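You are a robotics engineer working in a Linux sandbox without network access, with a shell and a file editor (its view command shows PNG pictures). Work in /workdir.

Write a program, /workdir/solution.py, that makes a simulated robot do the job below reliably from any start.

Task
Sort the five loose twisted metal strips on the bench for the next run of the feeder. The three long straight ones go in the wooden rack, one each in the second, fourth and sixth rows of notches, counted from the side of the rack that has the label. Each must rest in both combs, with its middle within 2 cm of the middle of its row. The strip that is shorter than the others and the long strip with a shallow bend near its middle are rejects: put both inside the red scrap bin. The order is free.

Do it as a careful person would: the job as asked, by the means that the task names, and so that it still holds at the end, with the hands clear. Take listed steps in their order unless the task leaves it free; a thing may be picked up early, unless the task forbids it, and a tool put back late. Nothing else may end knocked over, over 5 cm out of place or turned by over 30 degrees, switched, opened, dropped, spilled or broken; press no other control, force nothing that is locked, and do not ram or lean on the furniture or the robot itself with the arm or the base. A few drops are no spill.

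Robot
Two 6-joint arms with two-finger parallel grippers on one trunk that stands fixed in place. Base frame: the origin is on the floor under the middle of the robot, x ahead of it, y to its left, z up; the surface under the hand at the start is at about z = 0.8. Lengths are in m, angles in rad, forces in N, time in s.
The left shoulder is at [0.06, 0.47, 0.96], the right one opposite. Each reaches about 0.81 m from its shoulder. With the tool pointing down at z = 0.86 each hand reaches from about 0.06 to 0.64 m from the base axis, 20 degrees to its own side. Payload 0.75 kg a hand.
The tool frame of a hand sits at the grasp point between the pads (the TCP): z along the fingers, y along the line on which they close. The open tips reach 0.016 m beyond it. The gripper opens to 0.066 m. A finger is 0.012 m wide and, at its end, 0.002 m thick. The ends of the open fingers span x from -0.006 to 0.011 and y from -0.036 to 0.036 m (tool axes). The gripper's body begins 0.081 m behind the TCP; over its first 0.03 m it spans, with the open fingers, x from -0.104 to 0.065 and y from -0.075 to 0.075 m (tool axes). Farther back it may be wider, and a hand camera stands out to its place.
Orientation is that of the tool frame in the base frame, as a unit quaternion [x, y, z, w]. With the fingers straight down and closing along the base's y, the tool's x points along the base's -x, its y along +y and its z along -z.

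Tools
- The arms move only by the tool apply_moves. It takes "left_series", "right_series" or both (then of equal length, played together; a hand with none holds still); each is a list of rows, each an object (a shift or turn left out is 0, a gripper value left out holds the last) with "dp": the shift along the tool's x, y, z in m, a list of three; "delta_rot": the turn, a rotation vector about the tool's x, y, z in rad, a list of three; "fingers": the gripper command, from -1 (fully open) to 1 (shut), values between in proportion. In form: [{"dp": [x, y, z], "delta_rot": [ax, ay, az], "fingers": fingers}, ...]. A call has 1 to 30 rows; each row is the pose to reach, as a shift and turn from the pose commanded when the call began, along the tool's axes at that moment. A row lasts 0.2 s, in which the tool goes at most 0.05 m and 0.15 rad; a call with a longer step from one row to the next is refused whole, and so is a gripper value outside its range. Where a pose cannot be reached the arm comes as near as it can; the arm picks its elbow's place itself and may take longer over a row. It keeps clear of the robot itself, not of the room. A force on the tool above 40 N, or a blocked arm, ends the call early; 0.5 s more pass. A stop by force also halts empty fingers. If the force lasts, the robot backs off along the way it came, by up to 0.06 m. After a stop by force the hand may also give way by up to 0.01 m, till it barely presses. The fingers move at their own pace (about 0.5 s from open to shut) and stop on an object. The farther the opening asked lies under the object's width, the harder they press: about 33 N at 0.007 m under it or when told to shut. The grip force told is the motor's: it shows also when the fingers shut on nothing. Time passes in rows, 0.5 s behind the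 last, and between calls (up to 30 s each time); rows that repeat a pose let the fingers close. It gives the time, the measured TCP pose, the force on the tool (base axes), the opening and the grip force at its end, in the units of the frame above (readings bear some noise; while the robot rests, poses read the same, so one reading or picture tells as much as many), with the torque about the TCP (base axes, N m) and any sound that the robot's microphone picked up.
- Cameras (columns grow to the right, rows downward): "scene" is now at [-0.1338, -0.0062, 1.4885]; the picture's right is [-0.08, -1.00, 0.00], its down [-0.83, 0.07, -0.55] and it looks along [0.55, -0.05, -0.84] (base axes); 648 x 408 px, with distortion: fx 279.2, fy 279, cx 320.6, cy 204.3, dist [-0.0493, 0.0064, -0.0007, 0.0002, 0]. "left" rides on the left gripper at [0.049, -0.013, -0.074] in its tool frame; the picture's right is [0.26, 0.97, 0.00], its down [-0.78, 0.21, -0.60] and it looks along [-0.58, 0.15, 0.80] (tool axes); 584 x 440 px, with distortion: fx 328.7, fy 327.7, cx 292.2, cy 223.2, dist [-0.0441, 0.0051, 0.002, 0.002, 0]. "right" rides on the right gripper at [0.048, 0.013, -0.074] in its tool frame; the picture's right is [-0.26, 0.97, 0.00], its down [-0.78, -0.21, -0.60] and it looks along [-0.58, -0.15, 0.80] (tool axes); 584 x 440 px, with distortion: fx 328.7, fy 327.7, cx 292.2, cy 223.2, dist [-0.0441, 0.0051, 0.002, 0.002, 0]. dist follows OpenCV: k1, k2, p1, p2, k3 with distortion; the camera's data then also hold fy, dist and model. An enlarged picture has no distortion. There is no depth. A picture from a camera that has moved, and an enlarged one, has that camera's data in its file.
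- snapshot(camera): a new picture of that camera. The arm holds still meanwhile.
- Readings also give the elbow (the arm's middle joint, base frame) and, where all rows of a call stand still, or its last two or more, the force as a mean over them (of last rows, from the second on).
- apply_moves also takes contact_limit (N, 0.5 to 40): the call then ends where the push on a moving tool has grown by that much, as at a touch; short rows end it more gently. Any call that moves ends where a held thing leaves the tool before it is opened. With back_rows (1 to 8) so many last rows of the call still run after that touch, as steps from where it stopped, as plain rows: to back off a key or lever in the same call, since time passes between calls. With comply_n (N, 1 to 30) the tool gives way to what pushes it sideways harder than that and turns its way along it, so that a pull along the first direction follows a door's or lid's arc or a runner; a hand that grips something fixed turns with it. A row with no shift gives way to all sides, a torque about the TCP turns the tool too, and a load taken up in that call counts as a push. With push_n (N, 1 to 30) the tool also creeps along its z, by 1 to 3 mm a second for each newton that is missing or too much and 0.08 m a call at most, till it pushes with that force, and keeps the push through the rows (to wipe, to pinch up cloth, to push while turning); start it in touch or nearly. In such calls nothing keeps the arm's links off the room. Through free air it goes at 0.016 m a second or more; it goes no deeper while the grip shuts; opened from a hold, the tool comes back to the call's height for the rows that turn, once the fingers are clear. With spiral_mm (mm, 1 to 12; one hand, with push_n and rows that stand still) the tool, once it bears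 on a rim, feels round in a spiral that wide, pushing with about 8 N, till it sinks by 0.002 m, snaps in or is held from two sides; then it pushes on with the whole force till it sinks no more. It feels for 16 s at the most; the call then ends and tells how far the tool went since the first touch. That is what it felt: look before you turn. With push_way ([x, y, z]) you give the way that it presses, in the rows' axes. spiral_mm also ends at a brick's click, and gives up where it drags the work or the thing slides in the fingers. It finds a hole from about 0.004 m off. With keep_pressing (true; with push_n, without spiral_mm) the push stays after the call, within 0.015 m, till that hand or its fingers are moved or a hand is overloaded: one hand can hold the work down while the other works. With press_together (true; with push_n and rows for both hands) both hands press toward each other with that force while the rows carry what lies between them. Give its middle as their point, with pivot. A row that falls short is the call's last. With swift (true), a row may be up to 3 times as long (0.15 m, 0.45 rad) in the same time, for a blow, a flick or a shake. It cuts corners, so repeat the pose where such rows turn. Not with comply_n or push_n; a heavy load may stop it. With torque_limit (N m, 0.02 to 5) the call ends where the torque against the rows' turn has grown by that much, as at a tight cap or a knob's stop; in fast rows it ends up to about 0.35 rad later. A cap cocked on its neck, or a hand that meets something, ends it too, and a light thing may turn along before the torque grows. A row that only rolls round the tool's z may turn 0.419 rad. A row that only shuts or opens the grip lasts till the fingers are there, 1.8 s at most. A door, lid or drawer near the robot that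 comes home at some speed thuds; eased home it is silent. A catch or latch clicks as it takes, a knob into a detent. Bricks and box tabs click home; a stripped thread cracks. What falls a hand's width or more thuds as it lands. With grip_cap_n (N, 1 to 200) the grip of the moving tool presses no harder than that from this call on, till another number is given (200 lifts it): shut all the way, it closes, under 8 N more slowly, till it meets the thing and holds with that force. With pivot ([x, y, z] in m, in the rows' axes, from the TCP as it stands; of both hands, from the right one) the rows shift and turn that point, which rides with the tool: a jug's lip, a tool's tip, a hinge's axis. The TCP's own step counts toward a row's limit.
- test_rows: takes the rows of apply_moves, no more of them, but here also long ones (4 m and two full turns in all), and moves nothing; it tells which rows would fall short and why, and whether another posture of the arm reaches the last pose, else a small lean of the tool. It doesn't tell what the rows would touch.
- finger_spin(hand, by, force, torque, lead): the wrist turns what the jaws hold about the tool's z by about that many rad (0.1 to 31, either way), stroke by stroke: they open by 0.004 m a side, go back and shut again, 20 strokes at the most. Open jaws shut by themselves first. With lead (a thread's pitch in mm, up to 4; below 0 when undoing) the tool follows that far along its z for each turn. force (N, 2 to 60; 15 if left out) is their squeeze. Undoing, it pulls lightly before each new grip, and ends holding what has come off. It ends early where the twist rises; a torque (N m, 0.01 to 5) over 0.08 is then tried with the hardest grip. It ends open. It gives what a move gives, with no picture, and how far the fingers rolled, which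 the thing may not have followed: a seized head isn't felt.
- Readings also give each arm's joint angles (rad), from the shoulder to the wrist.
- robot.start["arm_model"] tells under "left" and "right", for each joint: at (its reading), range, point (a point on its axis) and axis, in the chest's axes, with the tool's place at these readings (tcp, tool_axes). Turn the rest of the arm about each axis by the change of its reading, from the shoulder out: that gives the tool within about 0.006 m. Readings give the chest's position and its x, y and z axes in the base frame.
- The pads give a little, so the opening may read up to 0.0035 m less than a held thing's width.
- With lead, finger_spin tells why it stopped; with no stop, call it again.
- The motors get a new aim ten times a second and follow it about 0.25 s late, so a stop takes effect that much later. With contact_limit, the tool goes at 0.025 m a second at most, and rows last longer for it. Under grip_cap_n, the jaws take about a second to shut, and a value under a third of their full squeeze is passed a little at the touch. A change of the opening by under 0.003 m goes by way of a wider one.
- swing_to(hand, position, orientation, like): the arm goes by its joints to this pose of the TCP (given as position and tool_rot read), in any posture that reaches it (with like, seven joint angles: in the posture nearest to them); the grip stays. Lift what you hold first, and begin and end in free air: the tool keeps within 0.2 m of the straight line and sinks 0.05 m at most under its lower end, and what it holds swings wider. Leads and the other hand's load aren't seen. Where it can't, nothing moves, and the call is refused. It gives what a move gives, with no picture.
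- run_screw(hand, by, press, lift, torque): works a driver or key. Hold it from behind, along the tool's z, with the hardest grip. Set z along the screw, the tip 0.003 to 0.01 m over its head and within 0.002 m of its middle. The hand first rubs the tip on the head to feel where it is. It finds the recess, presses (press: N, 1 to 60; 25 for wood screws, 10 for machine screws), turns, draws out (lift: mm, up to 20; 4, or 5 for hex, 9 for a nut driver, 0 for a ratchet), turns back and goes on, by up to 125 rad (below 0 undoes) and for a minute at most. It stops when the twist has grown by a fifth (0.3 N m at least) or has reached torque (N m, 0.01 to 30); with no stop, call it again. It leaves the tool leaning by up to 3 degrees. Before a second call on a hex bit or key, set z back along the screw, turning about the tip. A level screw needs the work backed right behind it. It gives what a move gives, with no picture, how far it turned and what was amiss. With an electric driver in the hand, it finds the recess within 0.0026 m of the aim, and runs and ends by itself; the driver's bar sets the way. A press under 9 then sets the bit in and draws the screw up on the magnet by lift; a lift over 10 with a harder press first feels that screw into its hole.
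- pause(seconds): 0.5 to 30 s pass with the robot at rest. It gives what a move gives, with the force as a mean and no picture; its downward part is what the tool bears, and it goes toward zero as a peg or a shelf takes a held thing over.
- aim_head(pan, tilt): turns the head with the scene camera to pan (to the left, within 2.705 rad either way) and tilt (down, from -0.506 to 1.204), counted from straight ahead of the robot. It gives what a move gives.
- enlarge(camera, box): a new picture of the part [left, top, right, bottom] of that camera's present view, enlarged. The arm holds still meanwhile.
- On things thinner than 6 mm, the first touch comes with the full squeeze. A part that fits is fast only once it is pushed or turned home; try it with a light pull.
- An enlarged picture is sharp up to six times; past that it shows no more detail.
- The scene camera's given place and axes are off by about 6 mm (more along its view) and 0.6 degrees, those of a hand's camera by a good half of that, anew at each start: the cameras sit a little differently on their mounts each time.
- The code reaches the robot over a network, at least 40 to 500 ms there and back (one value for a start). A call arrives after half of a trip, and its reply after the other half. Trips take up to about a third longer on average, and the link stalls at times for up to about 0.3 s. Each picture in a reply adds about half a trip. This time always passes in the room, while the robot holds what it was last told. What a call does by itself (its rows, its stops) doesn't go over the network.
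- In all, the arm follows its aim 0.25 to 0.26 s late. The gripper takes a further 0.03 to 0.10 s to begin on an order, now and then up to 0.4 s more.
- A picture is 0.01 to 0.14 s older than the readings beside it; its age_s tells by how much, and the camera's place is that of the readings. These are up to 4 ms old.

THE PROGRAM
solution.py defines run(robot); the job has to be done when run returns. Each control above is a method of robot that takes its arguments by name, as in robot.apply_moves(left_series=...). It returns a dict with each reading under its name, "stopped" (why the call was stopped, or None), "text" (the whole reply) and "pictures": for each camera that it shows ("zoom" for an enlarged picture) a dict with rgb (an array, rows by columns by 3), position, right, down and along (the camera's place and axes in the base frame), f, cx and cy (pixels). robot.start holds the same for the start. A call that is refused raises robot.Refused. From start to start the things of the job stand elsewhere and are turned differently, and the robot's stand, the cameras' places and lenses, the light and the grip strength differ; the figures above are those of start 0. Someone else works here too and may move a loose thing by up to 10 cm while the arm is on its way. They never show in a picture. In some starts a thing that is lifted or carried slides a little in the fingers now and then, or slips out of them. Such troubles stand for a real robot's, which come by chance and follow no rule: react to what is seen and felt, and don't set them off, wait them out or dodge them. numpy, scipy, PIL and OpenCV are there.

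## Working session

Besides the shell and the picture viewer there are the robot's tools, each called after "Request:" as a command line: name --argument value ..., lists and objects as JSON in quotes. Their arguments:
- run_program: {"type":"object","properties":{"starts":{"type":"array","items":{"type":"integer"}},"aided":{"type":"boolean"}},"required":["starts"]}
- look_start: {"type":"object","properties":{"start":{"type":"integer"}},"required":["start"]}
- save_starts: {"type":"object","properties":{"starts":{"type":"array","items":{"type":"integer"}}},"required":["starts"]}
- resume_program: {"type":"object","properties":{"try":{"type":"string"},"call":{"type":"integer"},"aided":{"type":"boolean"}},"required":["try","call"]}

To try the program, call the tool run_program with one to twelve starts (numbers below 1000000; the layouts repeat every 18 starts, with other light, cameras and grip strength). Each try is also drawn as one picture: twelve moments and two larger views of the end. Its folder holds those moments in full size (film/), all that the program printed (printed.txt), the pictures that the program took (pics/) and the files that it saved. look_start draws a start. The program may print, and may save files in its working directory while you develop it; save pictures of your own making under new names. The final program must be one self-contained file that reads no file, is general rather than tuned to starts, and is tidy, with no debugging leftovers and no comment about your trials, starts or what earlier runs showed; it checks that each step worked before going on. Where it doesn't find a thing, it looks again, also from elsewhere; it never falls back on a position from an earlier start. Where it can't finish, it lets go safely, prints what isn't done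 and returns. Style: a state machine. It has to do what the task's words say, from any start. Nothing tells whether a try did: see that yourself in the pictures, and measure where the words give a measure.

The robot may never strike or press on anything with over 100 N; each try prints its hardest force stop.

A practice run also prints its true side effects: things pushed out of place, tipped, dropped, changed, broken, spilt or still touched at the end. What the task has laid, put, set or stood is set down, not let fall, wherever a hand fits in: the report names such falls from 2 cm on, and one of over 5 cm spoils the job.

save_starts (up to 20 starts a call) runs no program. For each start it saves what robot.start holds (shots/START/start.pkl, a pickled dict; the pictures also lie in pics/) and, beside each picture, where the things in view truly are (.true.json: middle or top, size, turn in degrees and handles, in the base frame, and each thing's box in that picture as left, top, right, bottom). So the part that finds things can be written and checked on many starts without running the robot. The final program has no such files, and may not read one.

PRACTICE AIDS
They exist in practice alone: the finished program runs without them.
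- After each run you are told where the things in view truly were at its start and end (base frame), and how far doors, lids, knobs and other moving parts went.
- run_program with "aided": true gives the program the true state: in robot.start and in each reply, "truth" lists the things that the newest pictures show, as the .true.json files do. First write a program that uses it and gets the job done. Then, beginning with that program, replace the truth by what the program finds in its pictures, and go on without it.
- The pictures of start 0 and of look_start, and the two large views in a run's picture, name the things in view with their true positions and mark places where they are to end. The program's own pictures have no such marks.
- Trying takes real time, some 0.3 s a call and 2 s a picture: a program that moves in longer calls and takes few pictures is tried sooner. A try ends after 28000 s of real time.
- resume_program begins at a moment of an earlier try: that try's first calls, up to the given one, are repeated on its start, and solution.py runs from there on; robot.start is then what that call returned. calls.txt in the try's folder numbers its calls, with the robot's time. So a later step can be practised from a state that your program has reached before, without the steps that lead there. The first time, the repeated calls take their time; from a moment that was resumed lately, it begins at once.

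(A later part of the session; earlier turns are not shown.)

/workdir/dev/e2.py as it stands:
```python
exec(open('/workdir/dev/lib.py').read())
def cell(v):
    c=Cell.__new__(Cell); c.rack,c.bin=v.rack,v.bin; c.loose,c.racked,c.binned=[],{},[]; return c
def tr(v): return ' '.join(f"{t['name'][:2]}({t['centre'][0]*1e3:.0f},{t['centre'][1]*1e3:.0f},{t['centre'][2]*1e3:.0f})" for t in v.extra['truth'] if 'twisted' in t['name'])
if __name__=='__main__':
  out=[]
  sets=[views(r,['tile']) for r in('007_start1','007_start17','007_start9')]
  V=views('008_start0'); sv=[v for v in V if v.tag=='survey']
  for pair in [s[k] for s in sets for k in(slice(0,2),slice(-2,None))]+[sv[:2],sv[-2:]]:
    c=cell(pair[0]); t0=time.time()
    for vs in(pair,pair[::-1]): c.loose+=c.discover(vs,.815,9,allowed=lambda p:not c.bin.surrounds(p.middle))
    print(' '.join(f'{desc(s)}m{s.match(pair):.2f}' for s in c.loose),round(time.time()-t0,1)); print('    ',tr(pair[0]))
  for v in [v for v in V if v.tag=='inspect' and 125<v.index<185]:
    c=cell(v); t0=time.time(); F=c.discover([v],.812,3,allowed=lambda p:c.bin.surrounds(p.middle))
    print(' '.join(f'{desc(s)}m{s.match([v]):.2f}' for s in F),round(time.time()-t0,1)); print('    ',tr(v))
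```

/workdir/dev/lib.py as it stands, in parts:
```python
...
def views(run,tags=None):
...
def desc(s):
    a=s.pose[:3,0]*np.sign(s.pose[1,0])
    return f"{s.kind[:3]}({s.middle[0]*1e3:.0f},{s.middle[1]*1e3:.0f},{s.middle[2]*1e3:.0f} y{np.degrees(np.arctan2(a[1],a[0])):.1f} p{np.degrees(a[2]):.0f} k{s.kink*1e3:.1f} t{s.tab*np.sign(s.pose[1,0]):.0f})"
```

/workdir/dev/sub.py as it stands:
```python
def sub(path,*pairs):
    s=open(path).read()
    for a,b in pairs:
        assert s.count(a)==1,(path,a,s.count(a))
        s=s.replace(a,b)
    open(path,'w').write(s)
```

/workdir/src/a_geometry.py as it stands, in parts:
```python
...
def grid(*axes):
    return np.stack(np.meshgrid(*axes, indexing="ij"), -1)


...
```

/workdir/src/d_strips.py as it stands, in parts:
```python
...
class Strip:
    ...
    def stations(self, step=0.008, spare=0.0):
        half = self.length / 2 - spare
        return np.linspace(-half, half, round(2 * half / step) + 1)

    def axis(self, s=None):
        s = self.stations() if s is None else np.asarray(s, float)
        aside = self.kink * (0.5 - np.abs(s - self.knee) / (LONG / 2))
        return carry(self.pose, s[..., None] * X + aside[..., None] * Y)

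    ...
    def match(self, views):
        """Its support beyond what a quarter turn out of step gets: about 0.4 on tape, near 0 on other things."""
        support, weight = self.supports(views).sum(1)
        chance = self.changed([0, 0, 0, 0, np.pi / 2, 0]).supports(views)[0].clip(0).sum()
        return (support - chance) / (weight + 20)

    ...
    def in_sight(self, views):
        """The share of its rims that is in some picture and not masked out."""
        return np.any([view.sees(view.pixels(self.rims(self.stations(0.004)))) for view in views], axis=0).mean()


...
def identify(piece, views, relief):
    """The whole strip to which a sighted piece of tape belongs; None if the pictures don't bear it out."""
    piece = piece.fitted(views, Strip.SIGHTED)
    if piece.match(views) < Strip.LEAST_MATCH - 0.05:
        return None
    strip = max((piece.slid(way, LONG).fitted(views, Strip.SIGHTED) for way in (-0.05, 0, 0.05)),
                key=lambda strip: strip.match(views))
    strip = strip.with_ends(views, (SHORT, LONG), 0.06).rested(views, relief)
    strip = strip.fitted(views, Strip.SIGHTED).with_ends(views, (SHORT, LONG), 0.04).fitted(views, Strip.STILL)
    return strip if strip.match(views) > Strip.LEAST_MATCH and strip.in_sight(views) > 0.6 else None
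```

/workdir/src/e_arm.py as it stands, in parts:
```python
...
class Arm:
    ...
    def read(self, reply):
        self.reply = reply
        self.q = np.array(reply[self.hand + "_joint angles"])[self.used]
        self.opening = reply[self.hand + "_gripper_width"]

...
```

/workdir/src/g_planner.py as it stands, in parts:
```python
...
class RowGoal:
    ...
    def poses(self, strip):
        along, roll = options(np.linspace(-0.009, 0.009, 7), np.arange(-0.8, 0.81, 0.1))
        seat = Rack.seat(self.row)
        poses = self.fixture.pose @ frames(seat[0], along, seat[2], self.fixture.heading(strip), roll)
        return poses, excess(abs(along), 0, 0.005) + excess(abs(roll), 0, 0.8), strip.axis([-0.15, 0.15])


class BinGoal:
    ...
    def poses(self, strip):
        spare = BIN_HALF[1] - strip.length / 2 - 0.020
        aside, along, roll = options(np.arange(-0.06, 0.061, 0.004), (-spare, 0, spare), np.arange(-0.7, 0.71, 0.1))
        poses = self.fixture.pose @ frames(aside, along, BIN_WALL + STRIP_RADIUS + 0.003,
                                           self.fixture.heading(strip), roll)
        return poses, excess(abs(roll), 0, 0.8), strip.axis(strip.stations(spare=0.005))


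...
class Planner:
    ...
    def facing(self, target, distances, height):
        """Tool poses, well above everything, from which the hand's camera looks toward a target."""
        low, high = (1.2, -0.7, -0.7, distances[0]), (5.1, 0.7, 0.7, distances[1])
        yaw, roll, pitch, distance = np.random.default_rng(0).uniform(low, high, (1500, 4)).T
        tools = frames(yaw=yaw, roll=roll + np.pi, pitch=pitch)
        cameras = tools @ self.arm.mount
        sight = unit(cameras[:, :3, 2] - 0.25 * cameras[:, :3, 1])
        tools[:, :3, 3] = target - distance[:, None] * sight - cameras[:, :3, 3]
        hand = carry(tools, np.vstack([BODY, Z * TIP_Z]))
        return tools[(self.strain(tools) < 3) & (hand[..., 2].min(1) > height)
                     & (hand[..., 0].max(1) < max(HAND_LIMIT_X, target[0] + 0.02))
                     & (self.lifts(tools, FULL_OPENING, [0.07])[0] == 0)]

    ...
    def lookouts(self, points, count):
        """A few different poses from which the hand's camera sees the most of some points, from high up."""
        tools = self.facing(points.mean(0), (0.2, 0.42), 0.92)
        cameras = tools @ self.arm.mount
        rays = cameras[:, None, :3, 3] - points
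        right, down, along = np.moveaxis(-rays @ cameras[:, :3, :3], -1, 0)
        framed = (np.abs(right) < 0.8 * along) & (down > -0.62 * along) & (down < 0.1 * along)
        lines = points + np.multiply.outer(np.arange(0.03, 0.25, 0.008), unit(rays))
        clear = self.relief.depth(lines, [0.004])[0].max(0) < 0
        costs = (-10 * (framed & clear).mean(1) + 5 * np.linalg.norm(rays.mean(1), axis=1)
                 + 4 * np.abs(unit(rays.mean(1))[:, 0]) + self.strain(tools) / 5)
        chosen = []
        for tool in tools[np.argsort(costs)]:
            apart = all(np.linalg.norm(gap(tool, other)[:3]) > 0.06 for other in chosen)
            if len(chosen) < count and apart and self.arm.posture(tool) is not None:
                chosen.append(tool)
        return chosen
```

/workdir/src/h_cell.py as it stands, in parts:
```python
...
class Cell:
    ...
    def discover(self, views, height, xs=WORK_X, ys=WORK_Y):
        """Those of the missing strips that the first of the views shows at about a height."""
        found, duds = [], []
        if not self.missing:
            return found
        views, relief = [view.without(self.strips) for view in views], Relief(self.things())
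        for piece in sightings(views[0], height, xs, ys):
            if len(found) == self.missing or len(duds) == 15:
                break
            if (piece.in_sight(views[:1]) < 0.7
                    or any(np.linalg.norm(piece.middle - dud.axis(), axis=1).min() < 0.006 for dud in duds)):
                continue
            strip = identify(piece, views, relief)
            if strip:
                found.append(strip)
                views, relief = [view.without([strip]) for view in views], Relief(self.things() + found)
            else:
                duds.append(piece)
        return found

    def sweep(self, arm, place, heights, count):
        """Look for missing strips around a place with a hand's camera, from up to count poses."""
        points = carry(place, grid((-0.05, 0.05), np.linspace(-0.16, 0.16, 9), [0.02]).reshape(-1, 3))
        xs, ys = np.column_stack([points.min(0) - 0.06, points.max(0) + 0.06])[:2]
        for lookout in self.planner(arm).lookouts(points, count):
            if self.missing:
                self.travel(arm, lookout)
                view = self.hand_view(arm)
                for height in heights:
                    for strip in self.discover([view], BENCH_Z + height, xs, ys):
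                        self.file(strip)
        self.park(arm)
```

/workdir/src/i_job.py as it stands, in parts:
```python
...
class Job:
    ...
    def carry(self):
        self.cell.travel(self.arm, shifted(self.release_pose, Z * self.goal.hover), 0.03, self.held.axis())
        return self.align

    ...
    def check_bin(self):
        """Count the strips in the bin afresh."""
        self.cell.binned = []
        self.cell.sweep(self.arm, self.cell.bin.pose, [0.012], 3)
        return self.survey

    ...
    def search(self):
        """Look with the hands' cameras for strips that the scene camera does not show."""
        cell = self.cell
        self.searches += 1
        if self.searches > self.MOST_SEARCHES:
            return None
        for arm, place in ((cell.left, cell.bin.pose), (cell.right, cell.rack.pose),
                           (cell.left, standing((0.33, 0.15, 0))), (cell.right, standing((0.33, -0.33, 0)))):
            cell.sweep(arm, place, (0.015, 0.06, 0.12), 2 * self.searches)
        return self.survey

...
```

View /tmp/m.png

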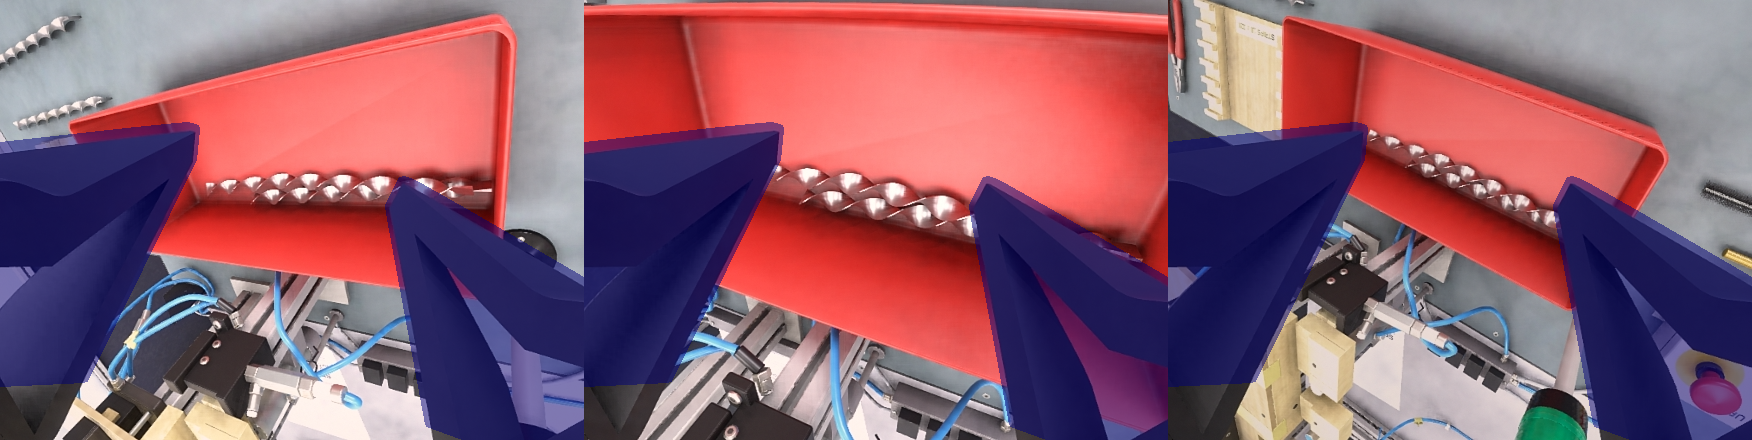

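```bash
cd /workdir && cat > /tmp/ed.py <<'EOF'
import sys,re; sys.path.insert(0,'/workdir/dev')
from sub import sub
sub('src/g_planner.py',
('cameras[:, :3, 2] - 0.25 * cameras[:, :3, 1]','cameras[:, :3, 2] - 0.35 * cameras[:, :3, 1]'),
('''        framed = (np.abs(right) < 0.8 * along) & (down > -0.62 * along) & (down < 0.1 * along)
''','''        past_fingers = (down < -0.3 * along) | (np.abs(right) < 0.25 * along)
        framed = (np.abs(right) < 0.8 * along) & (np.abs(down) < 0.62 * along) & past_fingers
'''))
sub('src/h_cell.py',
('''    def sweep(self, arm, place, heights, count):
        """Look for missing strips around a place with a hand's camera, from up to count poses."""
        points = carry(place, grid((-0.05, 0.05), np.linspace(-0.16, 0.16, 9), [0.02]).reshape(-1, 3))
        xs, ys = np.column_stack([points.min(0) - 0.06, points.max(0) + 0.06])[:2]
''','''    def sweep(self, arm, points, heights, count):
        """Look for missing strips around some points with a hand's camera, from up to count poses."""
        xs, ys = np.column_stack([points.min(0) - 0.08, points.max(0) + 0.08])[:2]
'''),
('piece.in_sight(views[:1]) < 0.7','piece.in_sight(views[:1]) < 0.5'))
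sub('src/d_strips.py',('strip.in_sight(views) > 0.6 else','strip.in_sight(views) > 0.4 else'))
sub('src/i_job.py',
('''        self.cell.binned = []
        self.cell.sweep(self.arm, self.cell.bin.pose, [0.012], 3)
''','''        points = np.vstack([strip.axis(strip.stations(0.03)) for strip in (self.strip, *self.cell.binned)])
        self.cell.binned = []
        self.cell.sweep(self.arm, points, [0.015], 4)
'''),
('''        for arm, place in ((cell.left''','''        area = grid((-0.05, 0.05), np.linspace(-0.16, 0.16, 9), [0.02]).reshape(-1, 3)
        for arm, place in ((cell.left'''),
('cell.sweep(arm, place, (0.015','cell.sweep(arm, carry(place, area), (0.015'))
EOF
python /tmp/ed.py; cat > dev/e5.py <<'EOF'
exec(open('/workdir/dev/e2.py').read().split("if __name__")[0])
for run in sys.argv[1:]:
  for v in views(run,['check_bin']):
    c=cell(v); t0=time.time(); F=c.discover([v],.815,(.44,.72),(-.14,.42))
    print(run,' '.join(f'{desc(s)}m{s.match([v]):.2f}' for s in F),round(time.time()-t0,1),'|',' '.join(t for t in tr(v).split() if t[0]!='t' and t[3] in '56'))
EOF
OMP_NUM_THREADS=1 python dev/e5.py 013_start60 013_start41 013_start79 013_start3 009_start1
```

```text
013_start60 sho(576,180,813 y93.4 p0 k0.0 t1)m0.48 1.3 | sh(576,175,813)
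013_start60 ben(568,103,813 y91.3 p0 k10.4 t1)m0.42 sho(583,101,815 y93.9 p0 k-0.2 t-1)m0.29 1.7 | sh(578,174,813) be(570,130,821)
013_start60 str(566,135,813 y90.3 p-0 k4.3 t1)m0.41 sho(581,139,815 y93.4 p0 k3.5 t-1)m0.37 1.5 | sh(578,174,813) be(570,130,821)
013_start60 ben(567,92,813 y92.6 p-0 k6.8 t1)m0.39 sho(582,140,815 y92.9 p-0 k5.3 t-1)m0.21 2.1 | sh(578,174,813) be(570,130,821)
013_start41 sho(586,149,813 y89.1 p0 k0.1 t-1)m0.48 1.1 | sh(587,146,813)
013_start41 sho(568,147,813 y90.8 p0 k2.3 t-1)m0.46 sho(581,114,815 y85.3 p0 k-5.1 t1)m0.35 2.2 | sh(587,148,813) be(574,106,819)
013_start41 sho(586,147,815 y87.1 p0 k1.1 t-1)m0.41 ben(569,125,815 y91.7 p-0 k9.2 t1)m0.43 2.2 | sh(587,148,813) be(574,106,819)
013_start41 sho(569,147,813 y90.4 p0 k2.4 t-1)m0.49 sho(587,150,815 y87.7 p0 k0.8 t-1)m0.45 2.9 | sh(587,148,813) be(574,106,819)
013_start79 sho(614,169,813 y78.8 p0 k0.2 t1)m0.45 3.0 | sh(613,161,813)
013_start79 sho(620,97,813 y82.6 p0 k0.9 t1)m0.40 sho(614,169,815 y78.2 p0 k4.3 t1)m0.35 3.7 | sh(613,161,813) be(609,119,822)
013_start3 sho(624,113,813 y89.6 p0 k-1.2 t1)m0.44 2.4 | sh(622,112,813)
013_start3 str(642,81,813 y90.1 p-0 k-1.8 t1)m0.48 sho(619,91,813 y89.6 p0 k-0.8 t-1)m0.43 4.6 | sh(617,111,813) be(638,80,812)
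009_start1 sho(567,132,813 y99.2 p-0 k-1.0 t-1)m0.44 1.5 | sh(569,135,813)
009_start1 sho(573,133,813 y98.4 p0 k1.0 t-1)m0.46 ben(556,96,815 y92.5 p-0 k6.4 t-1)m0.42 2.0 | sh(575,135,813) be(563,102,821)
009_start1 ben(560,96,813 y90.9 p0 k10.1 t1)m0.45 sho(572,133,815 y98.9 p-0 k-0.4 t-1)m0.33 2.0 | sh(575,135,813) be(563,102,821)
```

```bash
cd /workdir && ls && wc -l src/* && cat dev/mk.sh && cat dev/sm.sh
```

```text
__pycache__
bak
dev
pics
runs
shots
solution.py
src
start0
  122 src/a_geometry.py
  202 src/b_vision.py
  238 src/c_models.py
  222 src/d_strips.py
  228 src/e_arm.py
   93 src/f_calibration.py
  242 src/g_planner.py
  194 src/h_cell.py
  305 src/i_job.py
 1846 total
cd /workdir; if [ "$1" = final ]; then cat src/[a-z]_*.py > solution.py; else cat src/[a-z]_*.py dev/harness.py > solution.py; fi; python -m py_compile solution.py; python -m pyflakes solution.py 2>/dev/null
# summary of traces: only what is unusual
for d in /workdir/runs/$1_start*; do echo "== $(basename $d)"; grep "!!\|MOVED\|STOP\|SOUND\|LOOSE\|track\|search\|stand_by\|let_go" $d/trace.txt | cut -c1-210 | head -${2:-12}; done
```

```bash
cd /workdir && cat src/h_cell.py
```

```text
# ---------------------------------------------------------------- the bench as the robot knows it

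class Cell:
    """The arms, the cameras and what they have shown."""

    TILES = [corners((0.29, 0.31, 0.02), (0.44, y, BENCH_Z + 0.02)) for y in (-0.33, 0.12)]

    def __init__(self, robot):
        self.robot = robot
        self.right, self.left = self.arms = [Arm(robot, hand) for hand in ("right", "left")]
        self.scene = self.head = self.calibration = self.rack = self.bin = None
        self.tints, self.sighted = {}, {}
        self.loose, self.racked, self.binned = [], {}, []

    @property
    def strips(self):
        return [*self.loose, *self.racked.values(), *self.binned]

    @property
    def missing(self):
        return max(sum(KINDS.values()) - len(self.strips), 0)

    def things(self, without=()):
        return [thing for thing in (self.rack, self.bin, *self.strips) if thing and thing not in without]

    def planner(self, arm, without=()):
        return Planner(arm, self.things(without))

    def travel(self, arm, pose, speed=0.04, load=None):
        arm.follow(self.planner(arm).way(pose, load), speed)

    def park(self, arm, load=None):
        pose = frame((0.30, arm.shoulder[1], 1.15), rot(Y * np.pi))
        if arm.miss(pose) > 0.05:
            self.travel(arm, pose, load=load)
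            arm.lag = arm.LAG.copy()
        if load is None and arm.opening < FULL_OPENING - 0.005:
            arm.grip(FULL_OPENING)

    def withdraw(self, arm, opening):
        """Open a little and draw the fingers back along themselves, or straight up out of the bin."""
        arm.grip(opening)
        tool = arm.tool()
        arm.move(shifted(tool, Z * BinGoal.hover) if self.bin.surrounds(tool[:3, 3]) else backed(tool, 0.045))

    # Pictures

    def view(self, viewer, picture):
        """A picture with the robot masked out. A camera's first one gives the colour of the bench."""
        view = View(picture, viewer.camera(), self.tints.get(viewer, (0, 0)))
        for arm in self.arms:
            for part in arm.hulls(own_camera=arm is viewer):
                view.cover(part, 4)
        if viewer not in self.tints:
            pixels = view.pixels(bench_grid(BENCH_Z, 0.01, (0.22, 0.45), (-0.55, 0.5)))
            pixels = pixels[view.sees(pixels)]
            self.tints[viewer] = [np.median(sample(view.tint[..., k], pixels)) for k in (0, 1)]
            return self.view(viewer, picture)
        return view

    def hand_view(self, arm):
        picture = self.robot.snapshot(camera=arm.hand)["pictures"][arm.hand]
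        arm.sync(picture)
        return self.view(arm, picture)

    def scene_view(self, points):
        """An enlarged picture of some points from the scene camera."""
        whole = View(self.scene, self.head.camera())
        pixels = np.clip(whole.pixels(points), 20, (whole.width - 20, whole.height - 20))
        box = np.r_[pixels.min(0) - 10, pixels.max(0) + 10].astype(int).tolist()
        return self.view(self.head, self.robot.enlarge(camera="scene", box=box)["pictures"]["zoom"])

    def tiles(self):
        """Pictures of the rack's and of the bin's side of the bench."""
        return [self.scene_view(tile) for tile in self.TILES]

    # Rack and bin

    def begin(self, pan, tilt):
        """Aim the head and begin a new calibration, with no fixture and no strip known."""
        self.robot.aim_head(pan=pan, tilt=tilt)
        self.scene = self.robot.snapshot(camera="scene")["pictures"]["scene"]
        self.head, self.calibration = Head(self.scene), Calibration()
        for viewer in (self.head, *self.arms):
            self.calibration.add(viewer)
        self.sighted, self.loose, self.racked, self.binned = {}, [], {}, []

    def learn(self, viewer, view, fixture):
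        """Calibrate by a fixture in a picture; tells whether it was where it might be."""
        fit = self.calibration.look(viewer, view, fixture)
        if fit:
            self.calibration.learn(viewer, view, fixture, fit)
        return fit is not None

    def find_fixture(self, kind, view):
        fixture = kind.find(view)
        if fixture:
            self.calibration.add(fixture)
        if not (fixture and self.learn(self.head, view, fixture)):
            raise Setback(f"the {kind.__name__.lower()} is not in sight")
        if kind is Rack and fixture.print_share(view, 1) > fixture.print_share(view, -1):
            fixture = Rack(fixture.place + [0, 0, np.pi])
            self.calibration.add(fixture)
            self.learn(self.head, view, fixture)
        return fixture

    def calibrate(self, arm, fixture, distances, height):
        """Fit the camera's mount by the fingertips, then the arm by views of a fixture; tells whether it worked."""
        view, edges = self.hand_view(arm), fingertip_edges(arm.opening)
        view.covered[:] = False
        outline = Outline(view, -view.light / 60, view.covered, lambda x: view.pixels(edges, nudge(arm.mount, x)))
        fit = Fit(outline, np.diag(arm.ERROR_SPREAD[12:] ** 2), 3000)
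        if fit.share > 0.6:
            self.calibration.learn_mount(arm, fit)
        good = 0
        for pose in self.planner(arm).vantages(fixture.pose[:3, 3], distances, height, 7):
            self.travel(arm, pose)
            good += self.learn(arm, self.hand_view(arm), fixture)
        self.park(arm)
        return good >= 4

    def track(self, fixture, view, least=0.0):
        """Follow a fixture that has gone farther than least; tells how far it went, or None if it is out of sight."""
        place = fixture.sighted(view)
        if place is None:
            return None
        change = place - self.sighted.get(fixture, fixture.place)
        way = np.linalg.norm(change[:2]) + 0.15 * abs(change[2])
        if way > least:
            before, riders = fixture.pose, [strip for strip in self.strips if fixture.surrounds(strip.middle)]
            fixture.place = fixture.place + change * (fixture in self.sighted)
            self.sighted[fixture] = place
            for strip in riders:
                strip.pose = fixture.pose @ invert(before) @ strip.pose
        return way

    # Strips

    def forget(self, strip):
        self.loose, self.binned = ([other for other in group if other is not strip]
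                                   for group in (self.loose, self.binned))
        self.racked = {row: other for row, other in self.racked.items() if other is not strip}

    def file(self, strip):
        """Count a strip that was seen from near by as racked, binned or loose."""
        row = self.rack.row_of(strip)
        if row:
            self.racked[row] = strip
        else:
            (self.binned if self.bin.holds(strip) else self.loose).append(strip)

    def review(self, views):
        """Forget the strips that are in plain sight but no longer where they were."""
        for strip in (*self.loose, *self.racked.values()):
            if strip.in_sight(views) > 0.6:
                now, s = strip.fitted(views, Strip.STILL), strip.stations()
                slide = np.linalg.norm(now.with_ends(views, [now.length], 0.1).middle - now.middle)
                if (now.match(views) < Strip.LEAST_MATCH or slide > 0.025
                        or np.linalg.norm(now.rims(s) - strip.rims(s), axis=2).max() > 0.005):
                    self.forget(strip)

    def discover(self, views, height, xs=WORK_X, ys=WORK_Y):
        """Those of the missing strips that the first of the views shows at about a height."""
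        found, duds = [], []
        if not self.missing:
            return found
        views, relief = [view.without(self.strips) for view in views], Relief(self.things())
        for piece in sightings(views[0], height, xs, ys):
            if len(found) == self.missing or len(duds) == 15:
                break
            if (piece.in_sight(views[:1]) < 0.5
                    or any(np.linalg.norm(piece.middle - dud.axis(), axis=1).min() < 0.006 for dud in duds)):
                continue
            strip = identify(piece, views, relief)
            if strip:
                found.append(strip)
                views, relief = [view.without([strip]) for view in views], Relief(self.things() + found)
            else:
                duds.append(piece)
        return found

    def sweep(self, arm, points, heights, count):
        """Look for missing strips around some points with a hand's camera, from up to count poses."""
        xs, ys = np.column_stack([points.min(0) - 0.08, points.max(0) + 0.08])[:2]
        for lookout in self.planner(arm).lookouts(points, count):
            if self.missing:
                self.travel(arm, lookout)
                view = self.hand_view(arm)
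                for height in heights:
                    for strip in self.discover([view], BENCH_Z + height, xs, ys):
                        self.file(strip)
        self.park(arm)
```

```bash
cd /workdir && cat src/i_job.py
```

```text
# ---------------------------------------------------------------- the state machine

class Job:
    """Each state is a method that returns the next state. A Setback leads to recover."""

    HEAD_AIMS = [(-0.15, 0.8), (-0.1, 0.9), (-0.25, 0.75), (0.0, 0.8), (-0.15, 0.7)]
    MOST_STEPS, MOST_SETBACKS, MOST_PICKS, MOST_SEARCHES = 300, 20, 20, 2

    def __init__(self, robot):
        self.robot, self.cell = robot, Cell(robot)
        self.aims, self.calibrated = list(self.HEAD_AIMS), False
        self.setbacks = self.picks = self.searches = self.troubles_with_load = 0
        self.unsure, self.tried_grasps = [], []
        self.arm = self.strip = self.goal = self.ignored = self.grasp_pose = self.held = self.release_pose = None

    def run(self):
        state = self.locate
        for _ in range(self.MOST_STEPS):
            try:
                state = state()
            except (Setback, self.robot.Refused) as trouble:
                print(f"{state.__name__}: {trouble}")
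                self.setbacks += 1
                state = self.recover
            if state is None or self.setbacks > self.MOST_SETBACKS:
                break
        self.finish()

    def locate(self):
        """Find rack and bin, with the head aimed differently each time."""
        cell, self.calibrated = self.cell, False
        if not self.aims:
            return None
        for arm in cell.arms:
            cell.park(arm)
        cell.begin(*self.aims.pop(0))
        cell.rack, cell.bin = (cell.find_fixture(kind, view) for kind, view in zip((Rack, Bin), cell.tiles()))
        return self.calibrate

    def calibrate(self):
        cell = self.cell
        for arm, fixture, tile, distances, height in ((cell.right, cell.rack, cell.TILES[0], (0.2, 0.36), 0.94),
                                                      (cell.left, cell.bin, cell.TILES[1], (0.3, 0.5), 1.0)):
            worked = cell.calibrate(arm, fixture, distances, height)
            way = cell.track(fixture, cell.scene_view(tile), least=np.inf)
            if not worked or way is None or way > 0.004:
                raise Setback(f"the {arm.hand} arm's pictures do not agree with the scene camera's")
        self.calibrated = True
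        return self.survey

    def survey(self):
        """With the arms out of the way, see what has moved and what is left to do."""
        cell = self.cell
        for arm in cell.arms:
            cell.park(arm)
        views = cell.tiles()
        if any(cell.track(fixture, view) is None for fixture, view in zip((cell.rack, cell.bin), views)):
            return self.locate
        views = [view.without([cell.bin]) for view in views]
        cell.review(views)
        for order in (views, views[::-1]):
            for strip in cell.discover(order, BENCH_Z + 0.015):
                self.note(strip)
        return self.choose

    def note(self, strip):
        """Take in a strip that the scene camera has found, after a closer look."""
        cell = self.cell
        views = [cell.scene_view(strip.surroundings)]
        strip = strip.fitted(views, Strip.SIGHTED).with_ends(views, (SHORT, LONG), 0.04).fitted(views, Strip.STILL)
        cell.loose.append(strip)
        alike = [other for other in (*cell.loose, *cell.racked.values()) if other.kind == strip.kind]
        self.unsure += alike if len(alike) > KINDS[strip.kind] else [strip] * int(strip.raised)

    def choose(self):
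        """Pick the next strip, the arm, the goal and the grasp."""
        cell = self.cell
        self.unsure = [strip for strip in self.unsure if strip in cell.loose]
        if self.unsure:
            self.strip, self.goal = self.unsure.pop(), None
            self.arm = cell.left if self.strip.middle[1] > -0.1 else cell.right
            return self.inspect
        if self.picks == self.MOST_PICKS:
            return None
        for self.strip, self.arm, self.goal, self.ignored in self.routes():
            self.grasp_pose = cell.planner(self.arm, self.ignored).grasp(self.strip, self.goal, self.staleness)
            if self.grasp_pose is not None:
                self.picks += 1
                return self.approach
        return self.search if cell.missing else None

    def routes(self):
        """Ways to go on, the best first: a strip, an arm, a goal and the strips that the fingers may touch."""
        cell = self.cell
        strips = sorted(cell.loose, key=lambda strip: (not strip.raised, list(KINDS).index(strip.kind), -strip.middle[0]))
        for direct, jostle in ((True, False), (False, False), (True, True), (False, True)):
            for strip in strips:
                goal = self.goal_for(strip) if direct else BenchGoal()
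                for arm in cell.arms[::1 if strip.kind == "straight" else -1] if goal else ():
                    yield strip, arm, goal, cell.loose[:] if jostle else [strip]

    def goal_for(self, strip):
        """The bin for a reject; else the farthest free row, or the nearest for a strip that lies on the rack."""
        rack = self.cell.rack
        if strip.kind != "straight":
            return BinGoal(self.cell.bin)
        rows = [row for row in ROWS if row not in self.cell.racked]
        if rack.surrounds(strip.middle):
            rows.sort(key=lambda row: abs(rack.seat(row)[0] - rack.local(strip.middle)[0]))
        return RowGoal(rack, rows[0]) if rows else None

    def staleness(self, tools):
        """A cost for grasps like those that were tried before."""
        return sum(8.0 * (np.linalg.norm(tools[:, :3, 3] - tried[:3, 3], axis=1) < 0.015) for tried in self.tried_grasps)

    def approach(self):
        """Come down on the strip in stages, and correct the grasp by a picture at each."""
        cell, arm = self.cell, self.arm
        for height, speed, tolerance, spread in ((0.05, 0.04, 0.01, Strip.NEARED), (0, 0.015, 0.002, Strip.STILL)):
            stage = shifted(backed(self.grasp_pose, 0.03), Z * height)
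            cell.travel(arm, stage, speed)
            arm.settle(stage, tolerance)
            views = [cell.hand_view(arm)]
            strip = self.strip.fitted(views, spread)
            cell.forget(self.strip)
            if strip.match(views) < Strip.LEAST_MATCH - 0.06:
                raise Setback("the strip is no longer where it was")
            self.grasp_pose = cell.planner(arm, self.ignored).grasps(strip, self.remoteness)[0][0]
            self.strip = strip
            cell.loose.append(strip)
            if height:
                arm.grip(Planner.OPENING)
        return self.grasp

    def remoteness(self, tools):
        """A cost for grasps unlike the chosen one."""
        return (excess(np.linalg.norm(tools[:, :3, 3] - self.grasp_pose[:3, 3], axis=1), 0.015, 0.001)
                + excess(np.linalg.norm(tools[:, :3, :3] - self.grasp_pose[:3, :3], axis=(1, 2)), 0.04, 0.01))

    def grasp(self):
        arm = self.arm
        self.tried_grasps.append(self.grasp_pose)
        arm.move(backed(self.grasp_pose, Planner.PINCH_HEIGHT), 0.008)
        arm.grip(Planner.PINCH)
        arm.move(self.grasp_pose, 0.003, learn=False)
        self.cell.forget(self.strip)
        held = self.strip.carried(invert(arm.tool()))
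        arm.grip(0)
        if not (arm.holds and arm.opening > 0.0035):
            raise Setback("the fingers have no good hold of the strip")
        self.held, self.troubles_with_load = held, 0
        arm.move(shifted(arm.tool(), Z * 0.03))
        return self.lift

    def check_grip(self):
        if not self.arm.holds:
            raise Setback("there is no strip in the fingers")

    def measure_load(self):
        """See how the strip sits in the fingers, and plan where to let go of it."""
        cell, arm = self.cell, self.arm
        self.check_grip()
        views = [cell.hand_view(arm)]
        strip = self.held.carried(arm.tool())
        views.append(cell.scene_view(strip.surroundings))
        strip = strip.sought(views, Strip.HELD, 8, pivot=carry(invert(self.held.pose), X * PAD_X)[0])
        if strip.match(views) < Strip.LEAST_MATCH:
            raise Setback("the strip in the fingers cannot be made out")
        strip = strip.with_ends(views, [strip.length], 0.03)
        self.held = strip.carried(invert(arm.tool()))
        self.plan_release()

    def plan_release(self):
        tool = self.arm.tool()
        release = self.cell.planner(self.arm).release(self.held.carried(tool), tool, self.goal)
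        if not release:
            raise Setback("the strip cannot be laid down as it is held")
        self.release_pose = release[0]

    def lift(self):
        self.measure_load()
        return self.carry

    def carry(self):
        self.cell.travel(self.arm, shifted(self.release_pose, Z * self.goal.hover), 0.03, self.held.axis())
        return self.align

    def align(self):
        """Over the goal: check that it has not moved and that the strip has not slid."""
        cell, arm, fixture = self.cell, self.arm, self.goal.fixture
        if fixture:
            way = cell.track(fixture, cell.scene_view(cell.TILES[fixture is cell.bin]), least=0.003)
            if way is None or way > 0.003:
                return self.stand_by
        planned = self.release_pose
        self.measure_load()
        return self.lay if np.linalg.norm(gap(planned, self.release_pose)[:3]) < 0.02 else self.carry

    def stand_by(self):
        """The goal seems to have moved: get out of the scene camera's way and look at it."""
        cell, fixture = self.cell, self.goal.fixture
        self.arm.move(shifted(self.arm.tool(), Z * 0.03))
        cell.park(self.arm, self.held.axis())
        views = cell.tiles()
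        if cell.track(fixture, views[fixture is cell.bin]) is None:
            raise Setback("the goal is not in sight")
        self.plan_release()
        return self.carry

    def lay(self):
        arm, goal = self.arm, self.goal
        for height, tolerance in ((goal.hover, 0.003), (0.013, 0.0012)):
            arm.settle(shifted(self.release_pose, Z * height), tolerance)
        self.check_grip()
        arm.land(self.release_pose)
        self.strip, self.held = self.held.carried(arm.tool()), None
        self.cell.withdraw(arm, goal.opening)
        arm.grip(FULL_OPENING)
        if goal.fixture is self.cell.rack:
            self.cell.loose.append(self.strip)
            return self.inspect
        return self.check_bin if goal.fixture else self.survey

    def check_bin(self):
        """Count the strips in the bin afresh."""
        points = np.vstack([strip.axis(strip.stations(0.03)) for strip in (self.strip, *self.cell.binned)])
        self.cell.binned = []
        self.cell.sweep(self.arm, points, [0.015], 4)
        return self.survey

    def inspect(self):
        """Look at a strip from near by, to tell how it lies."""
        cell, arm, strip, views = self.cell, self.arm, self.strip, []
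        others = [other for other in cell.strips if other is not strip]
        for pose in cell.planner(arm, [strip]).lookouts(strip.axis(strip.stations(0.03)), 3):
            cell.travel(arm, pose)
            views.append(cell.hand_view(arm))
            cell.park(arm)
            cell.track(cell.rack, cell.scene_view(cell.TILES[0]))
            both = [view.without(others) for view in (*views, cell.scene_view(strip.surroundings))]
            found = strip.sought(both, Strip.LAID, 12)
            found = found.with_ends(both, [found.length] if self.goal else (SHORT, LONG), 0.04).fitted(both, Strip.STILL)
            if found.match(both[:-1]) > Strip.LEAST_MATCH - 0.04:
                cell.forget(strip)
                cell.file(found)
                return self.survey if self.goal else self.choose
        cell.forget(strip)
        raise Setback("the strip is not to be seen where it should lie")

    def search(self):
        """Look with the hands' cameras for strips that the scene camera does not show."""
        cell = self.cell
        self.searches += 1
        if self.searches > self.MOST_SEARCHES:
            return None
        area = grid((-0.05, 0.05), np.linspace(-0.16, 0.16, 9), [0.02]).reshape(-1, 3)
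        for arm, place in ((cell.left, cell.bin.pose), (cell.right, cell.rack.pose),
                           (cell.left, standing((0.33, 0.15, 0))), (cell.right, standing((0.33, -0.33, 0)))):
            cell.sweep(arm, carry(place, area), (0.015, 0.06, 0.12), 2 * self.searches)
        return self.survey

    def recover(self):
        """After a setback: back off, then go on with the load, set it down, or begin with a new survey."""
        for arm in self.cell.arms:
            if arm.stopped:
                arm.back_off()
        if not self.calibrated:
            return self.locate
        if self.held and self.arm.holds:
            self.troubles_with_load += 1
            if self.troubles_with_load > 1:
                self.goal = BenchGoal()
            return self.lift if self.troubles_with_load < 4 else self.let_go
        self.held = None
        if self.arm and self.arm.opening < Planner.OPENING - 0.005:
            self.cell.withdraw(self.arm, Planner.OPENING)
        return self.survey

    def let_go(self):
        """Lower the load straight down onto whatever is under it, and open."""
        arm, load, self.held = self.arm, self.held.axis(), None
        lowest = shifted(arm.tool(), Z * (BENCH_Z + TIP_Z - arm.tool()[2, 3]))
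        rise = self.cell.planner(arm).lifts(lowest[None], Planner.OPENING, [0.004], load)[0, 0]
        arm.move(shifted(lowest, Z * (rise + 0.003)))
        return self.recover

    def finish(self):
        """Leave the hands empty and clear, and tell what is not done."""
        cell = self.cell
        steps = [self.let_go] if self.held and self.arm.holds else []
        for step in (*steps, self.recover, lambda: cell.park(cell.right), lambda: cell.park(cell.left)):
            try:
                step()
            except (Setback, self.robot.Refused) as trouble:
                print(f"finish: {trouble}")
        left = [f"no strip is known to rest in row {row}" for row in sorted(ROWS) if row not in cell.racked]
        if len(cell.binned) != 2:
            left.append(f"{len(cell.binned)} strips are known to be in the bin, not the two rejects")
        print("Not done: " + "; ".join(left) + "." if left else "Done: three strips are racked, two are in the bin.")


def run(robot):
    Job(robot).run()
```

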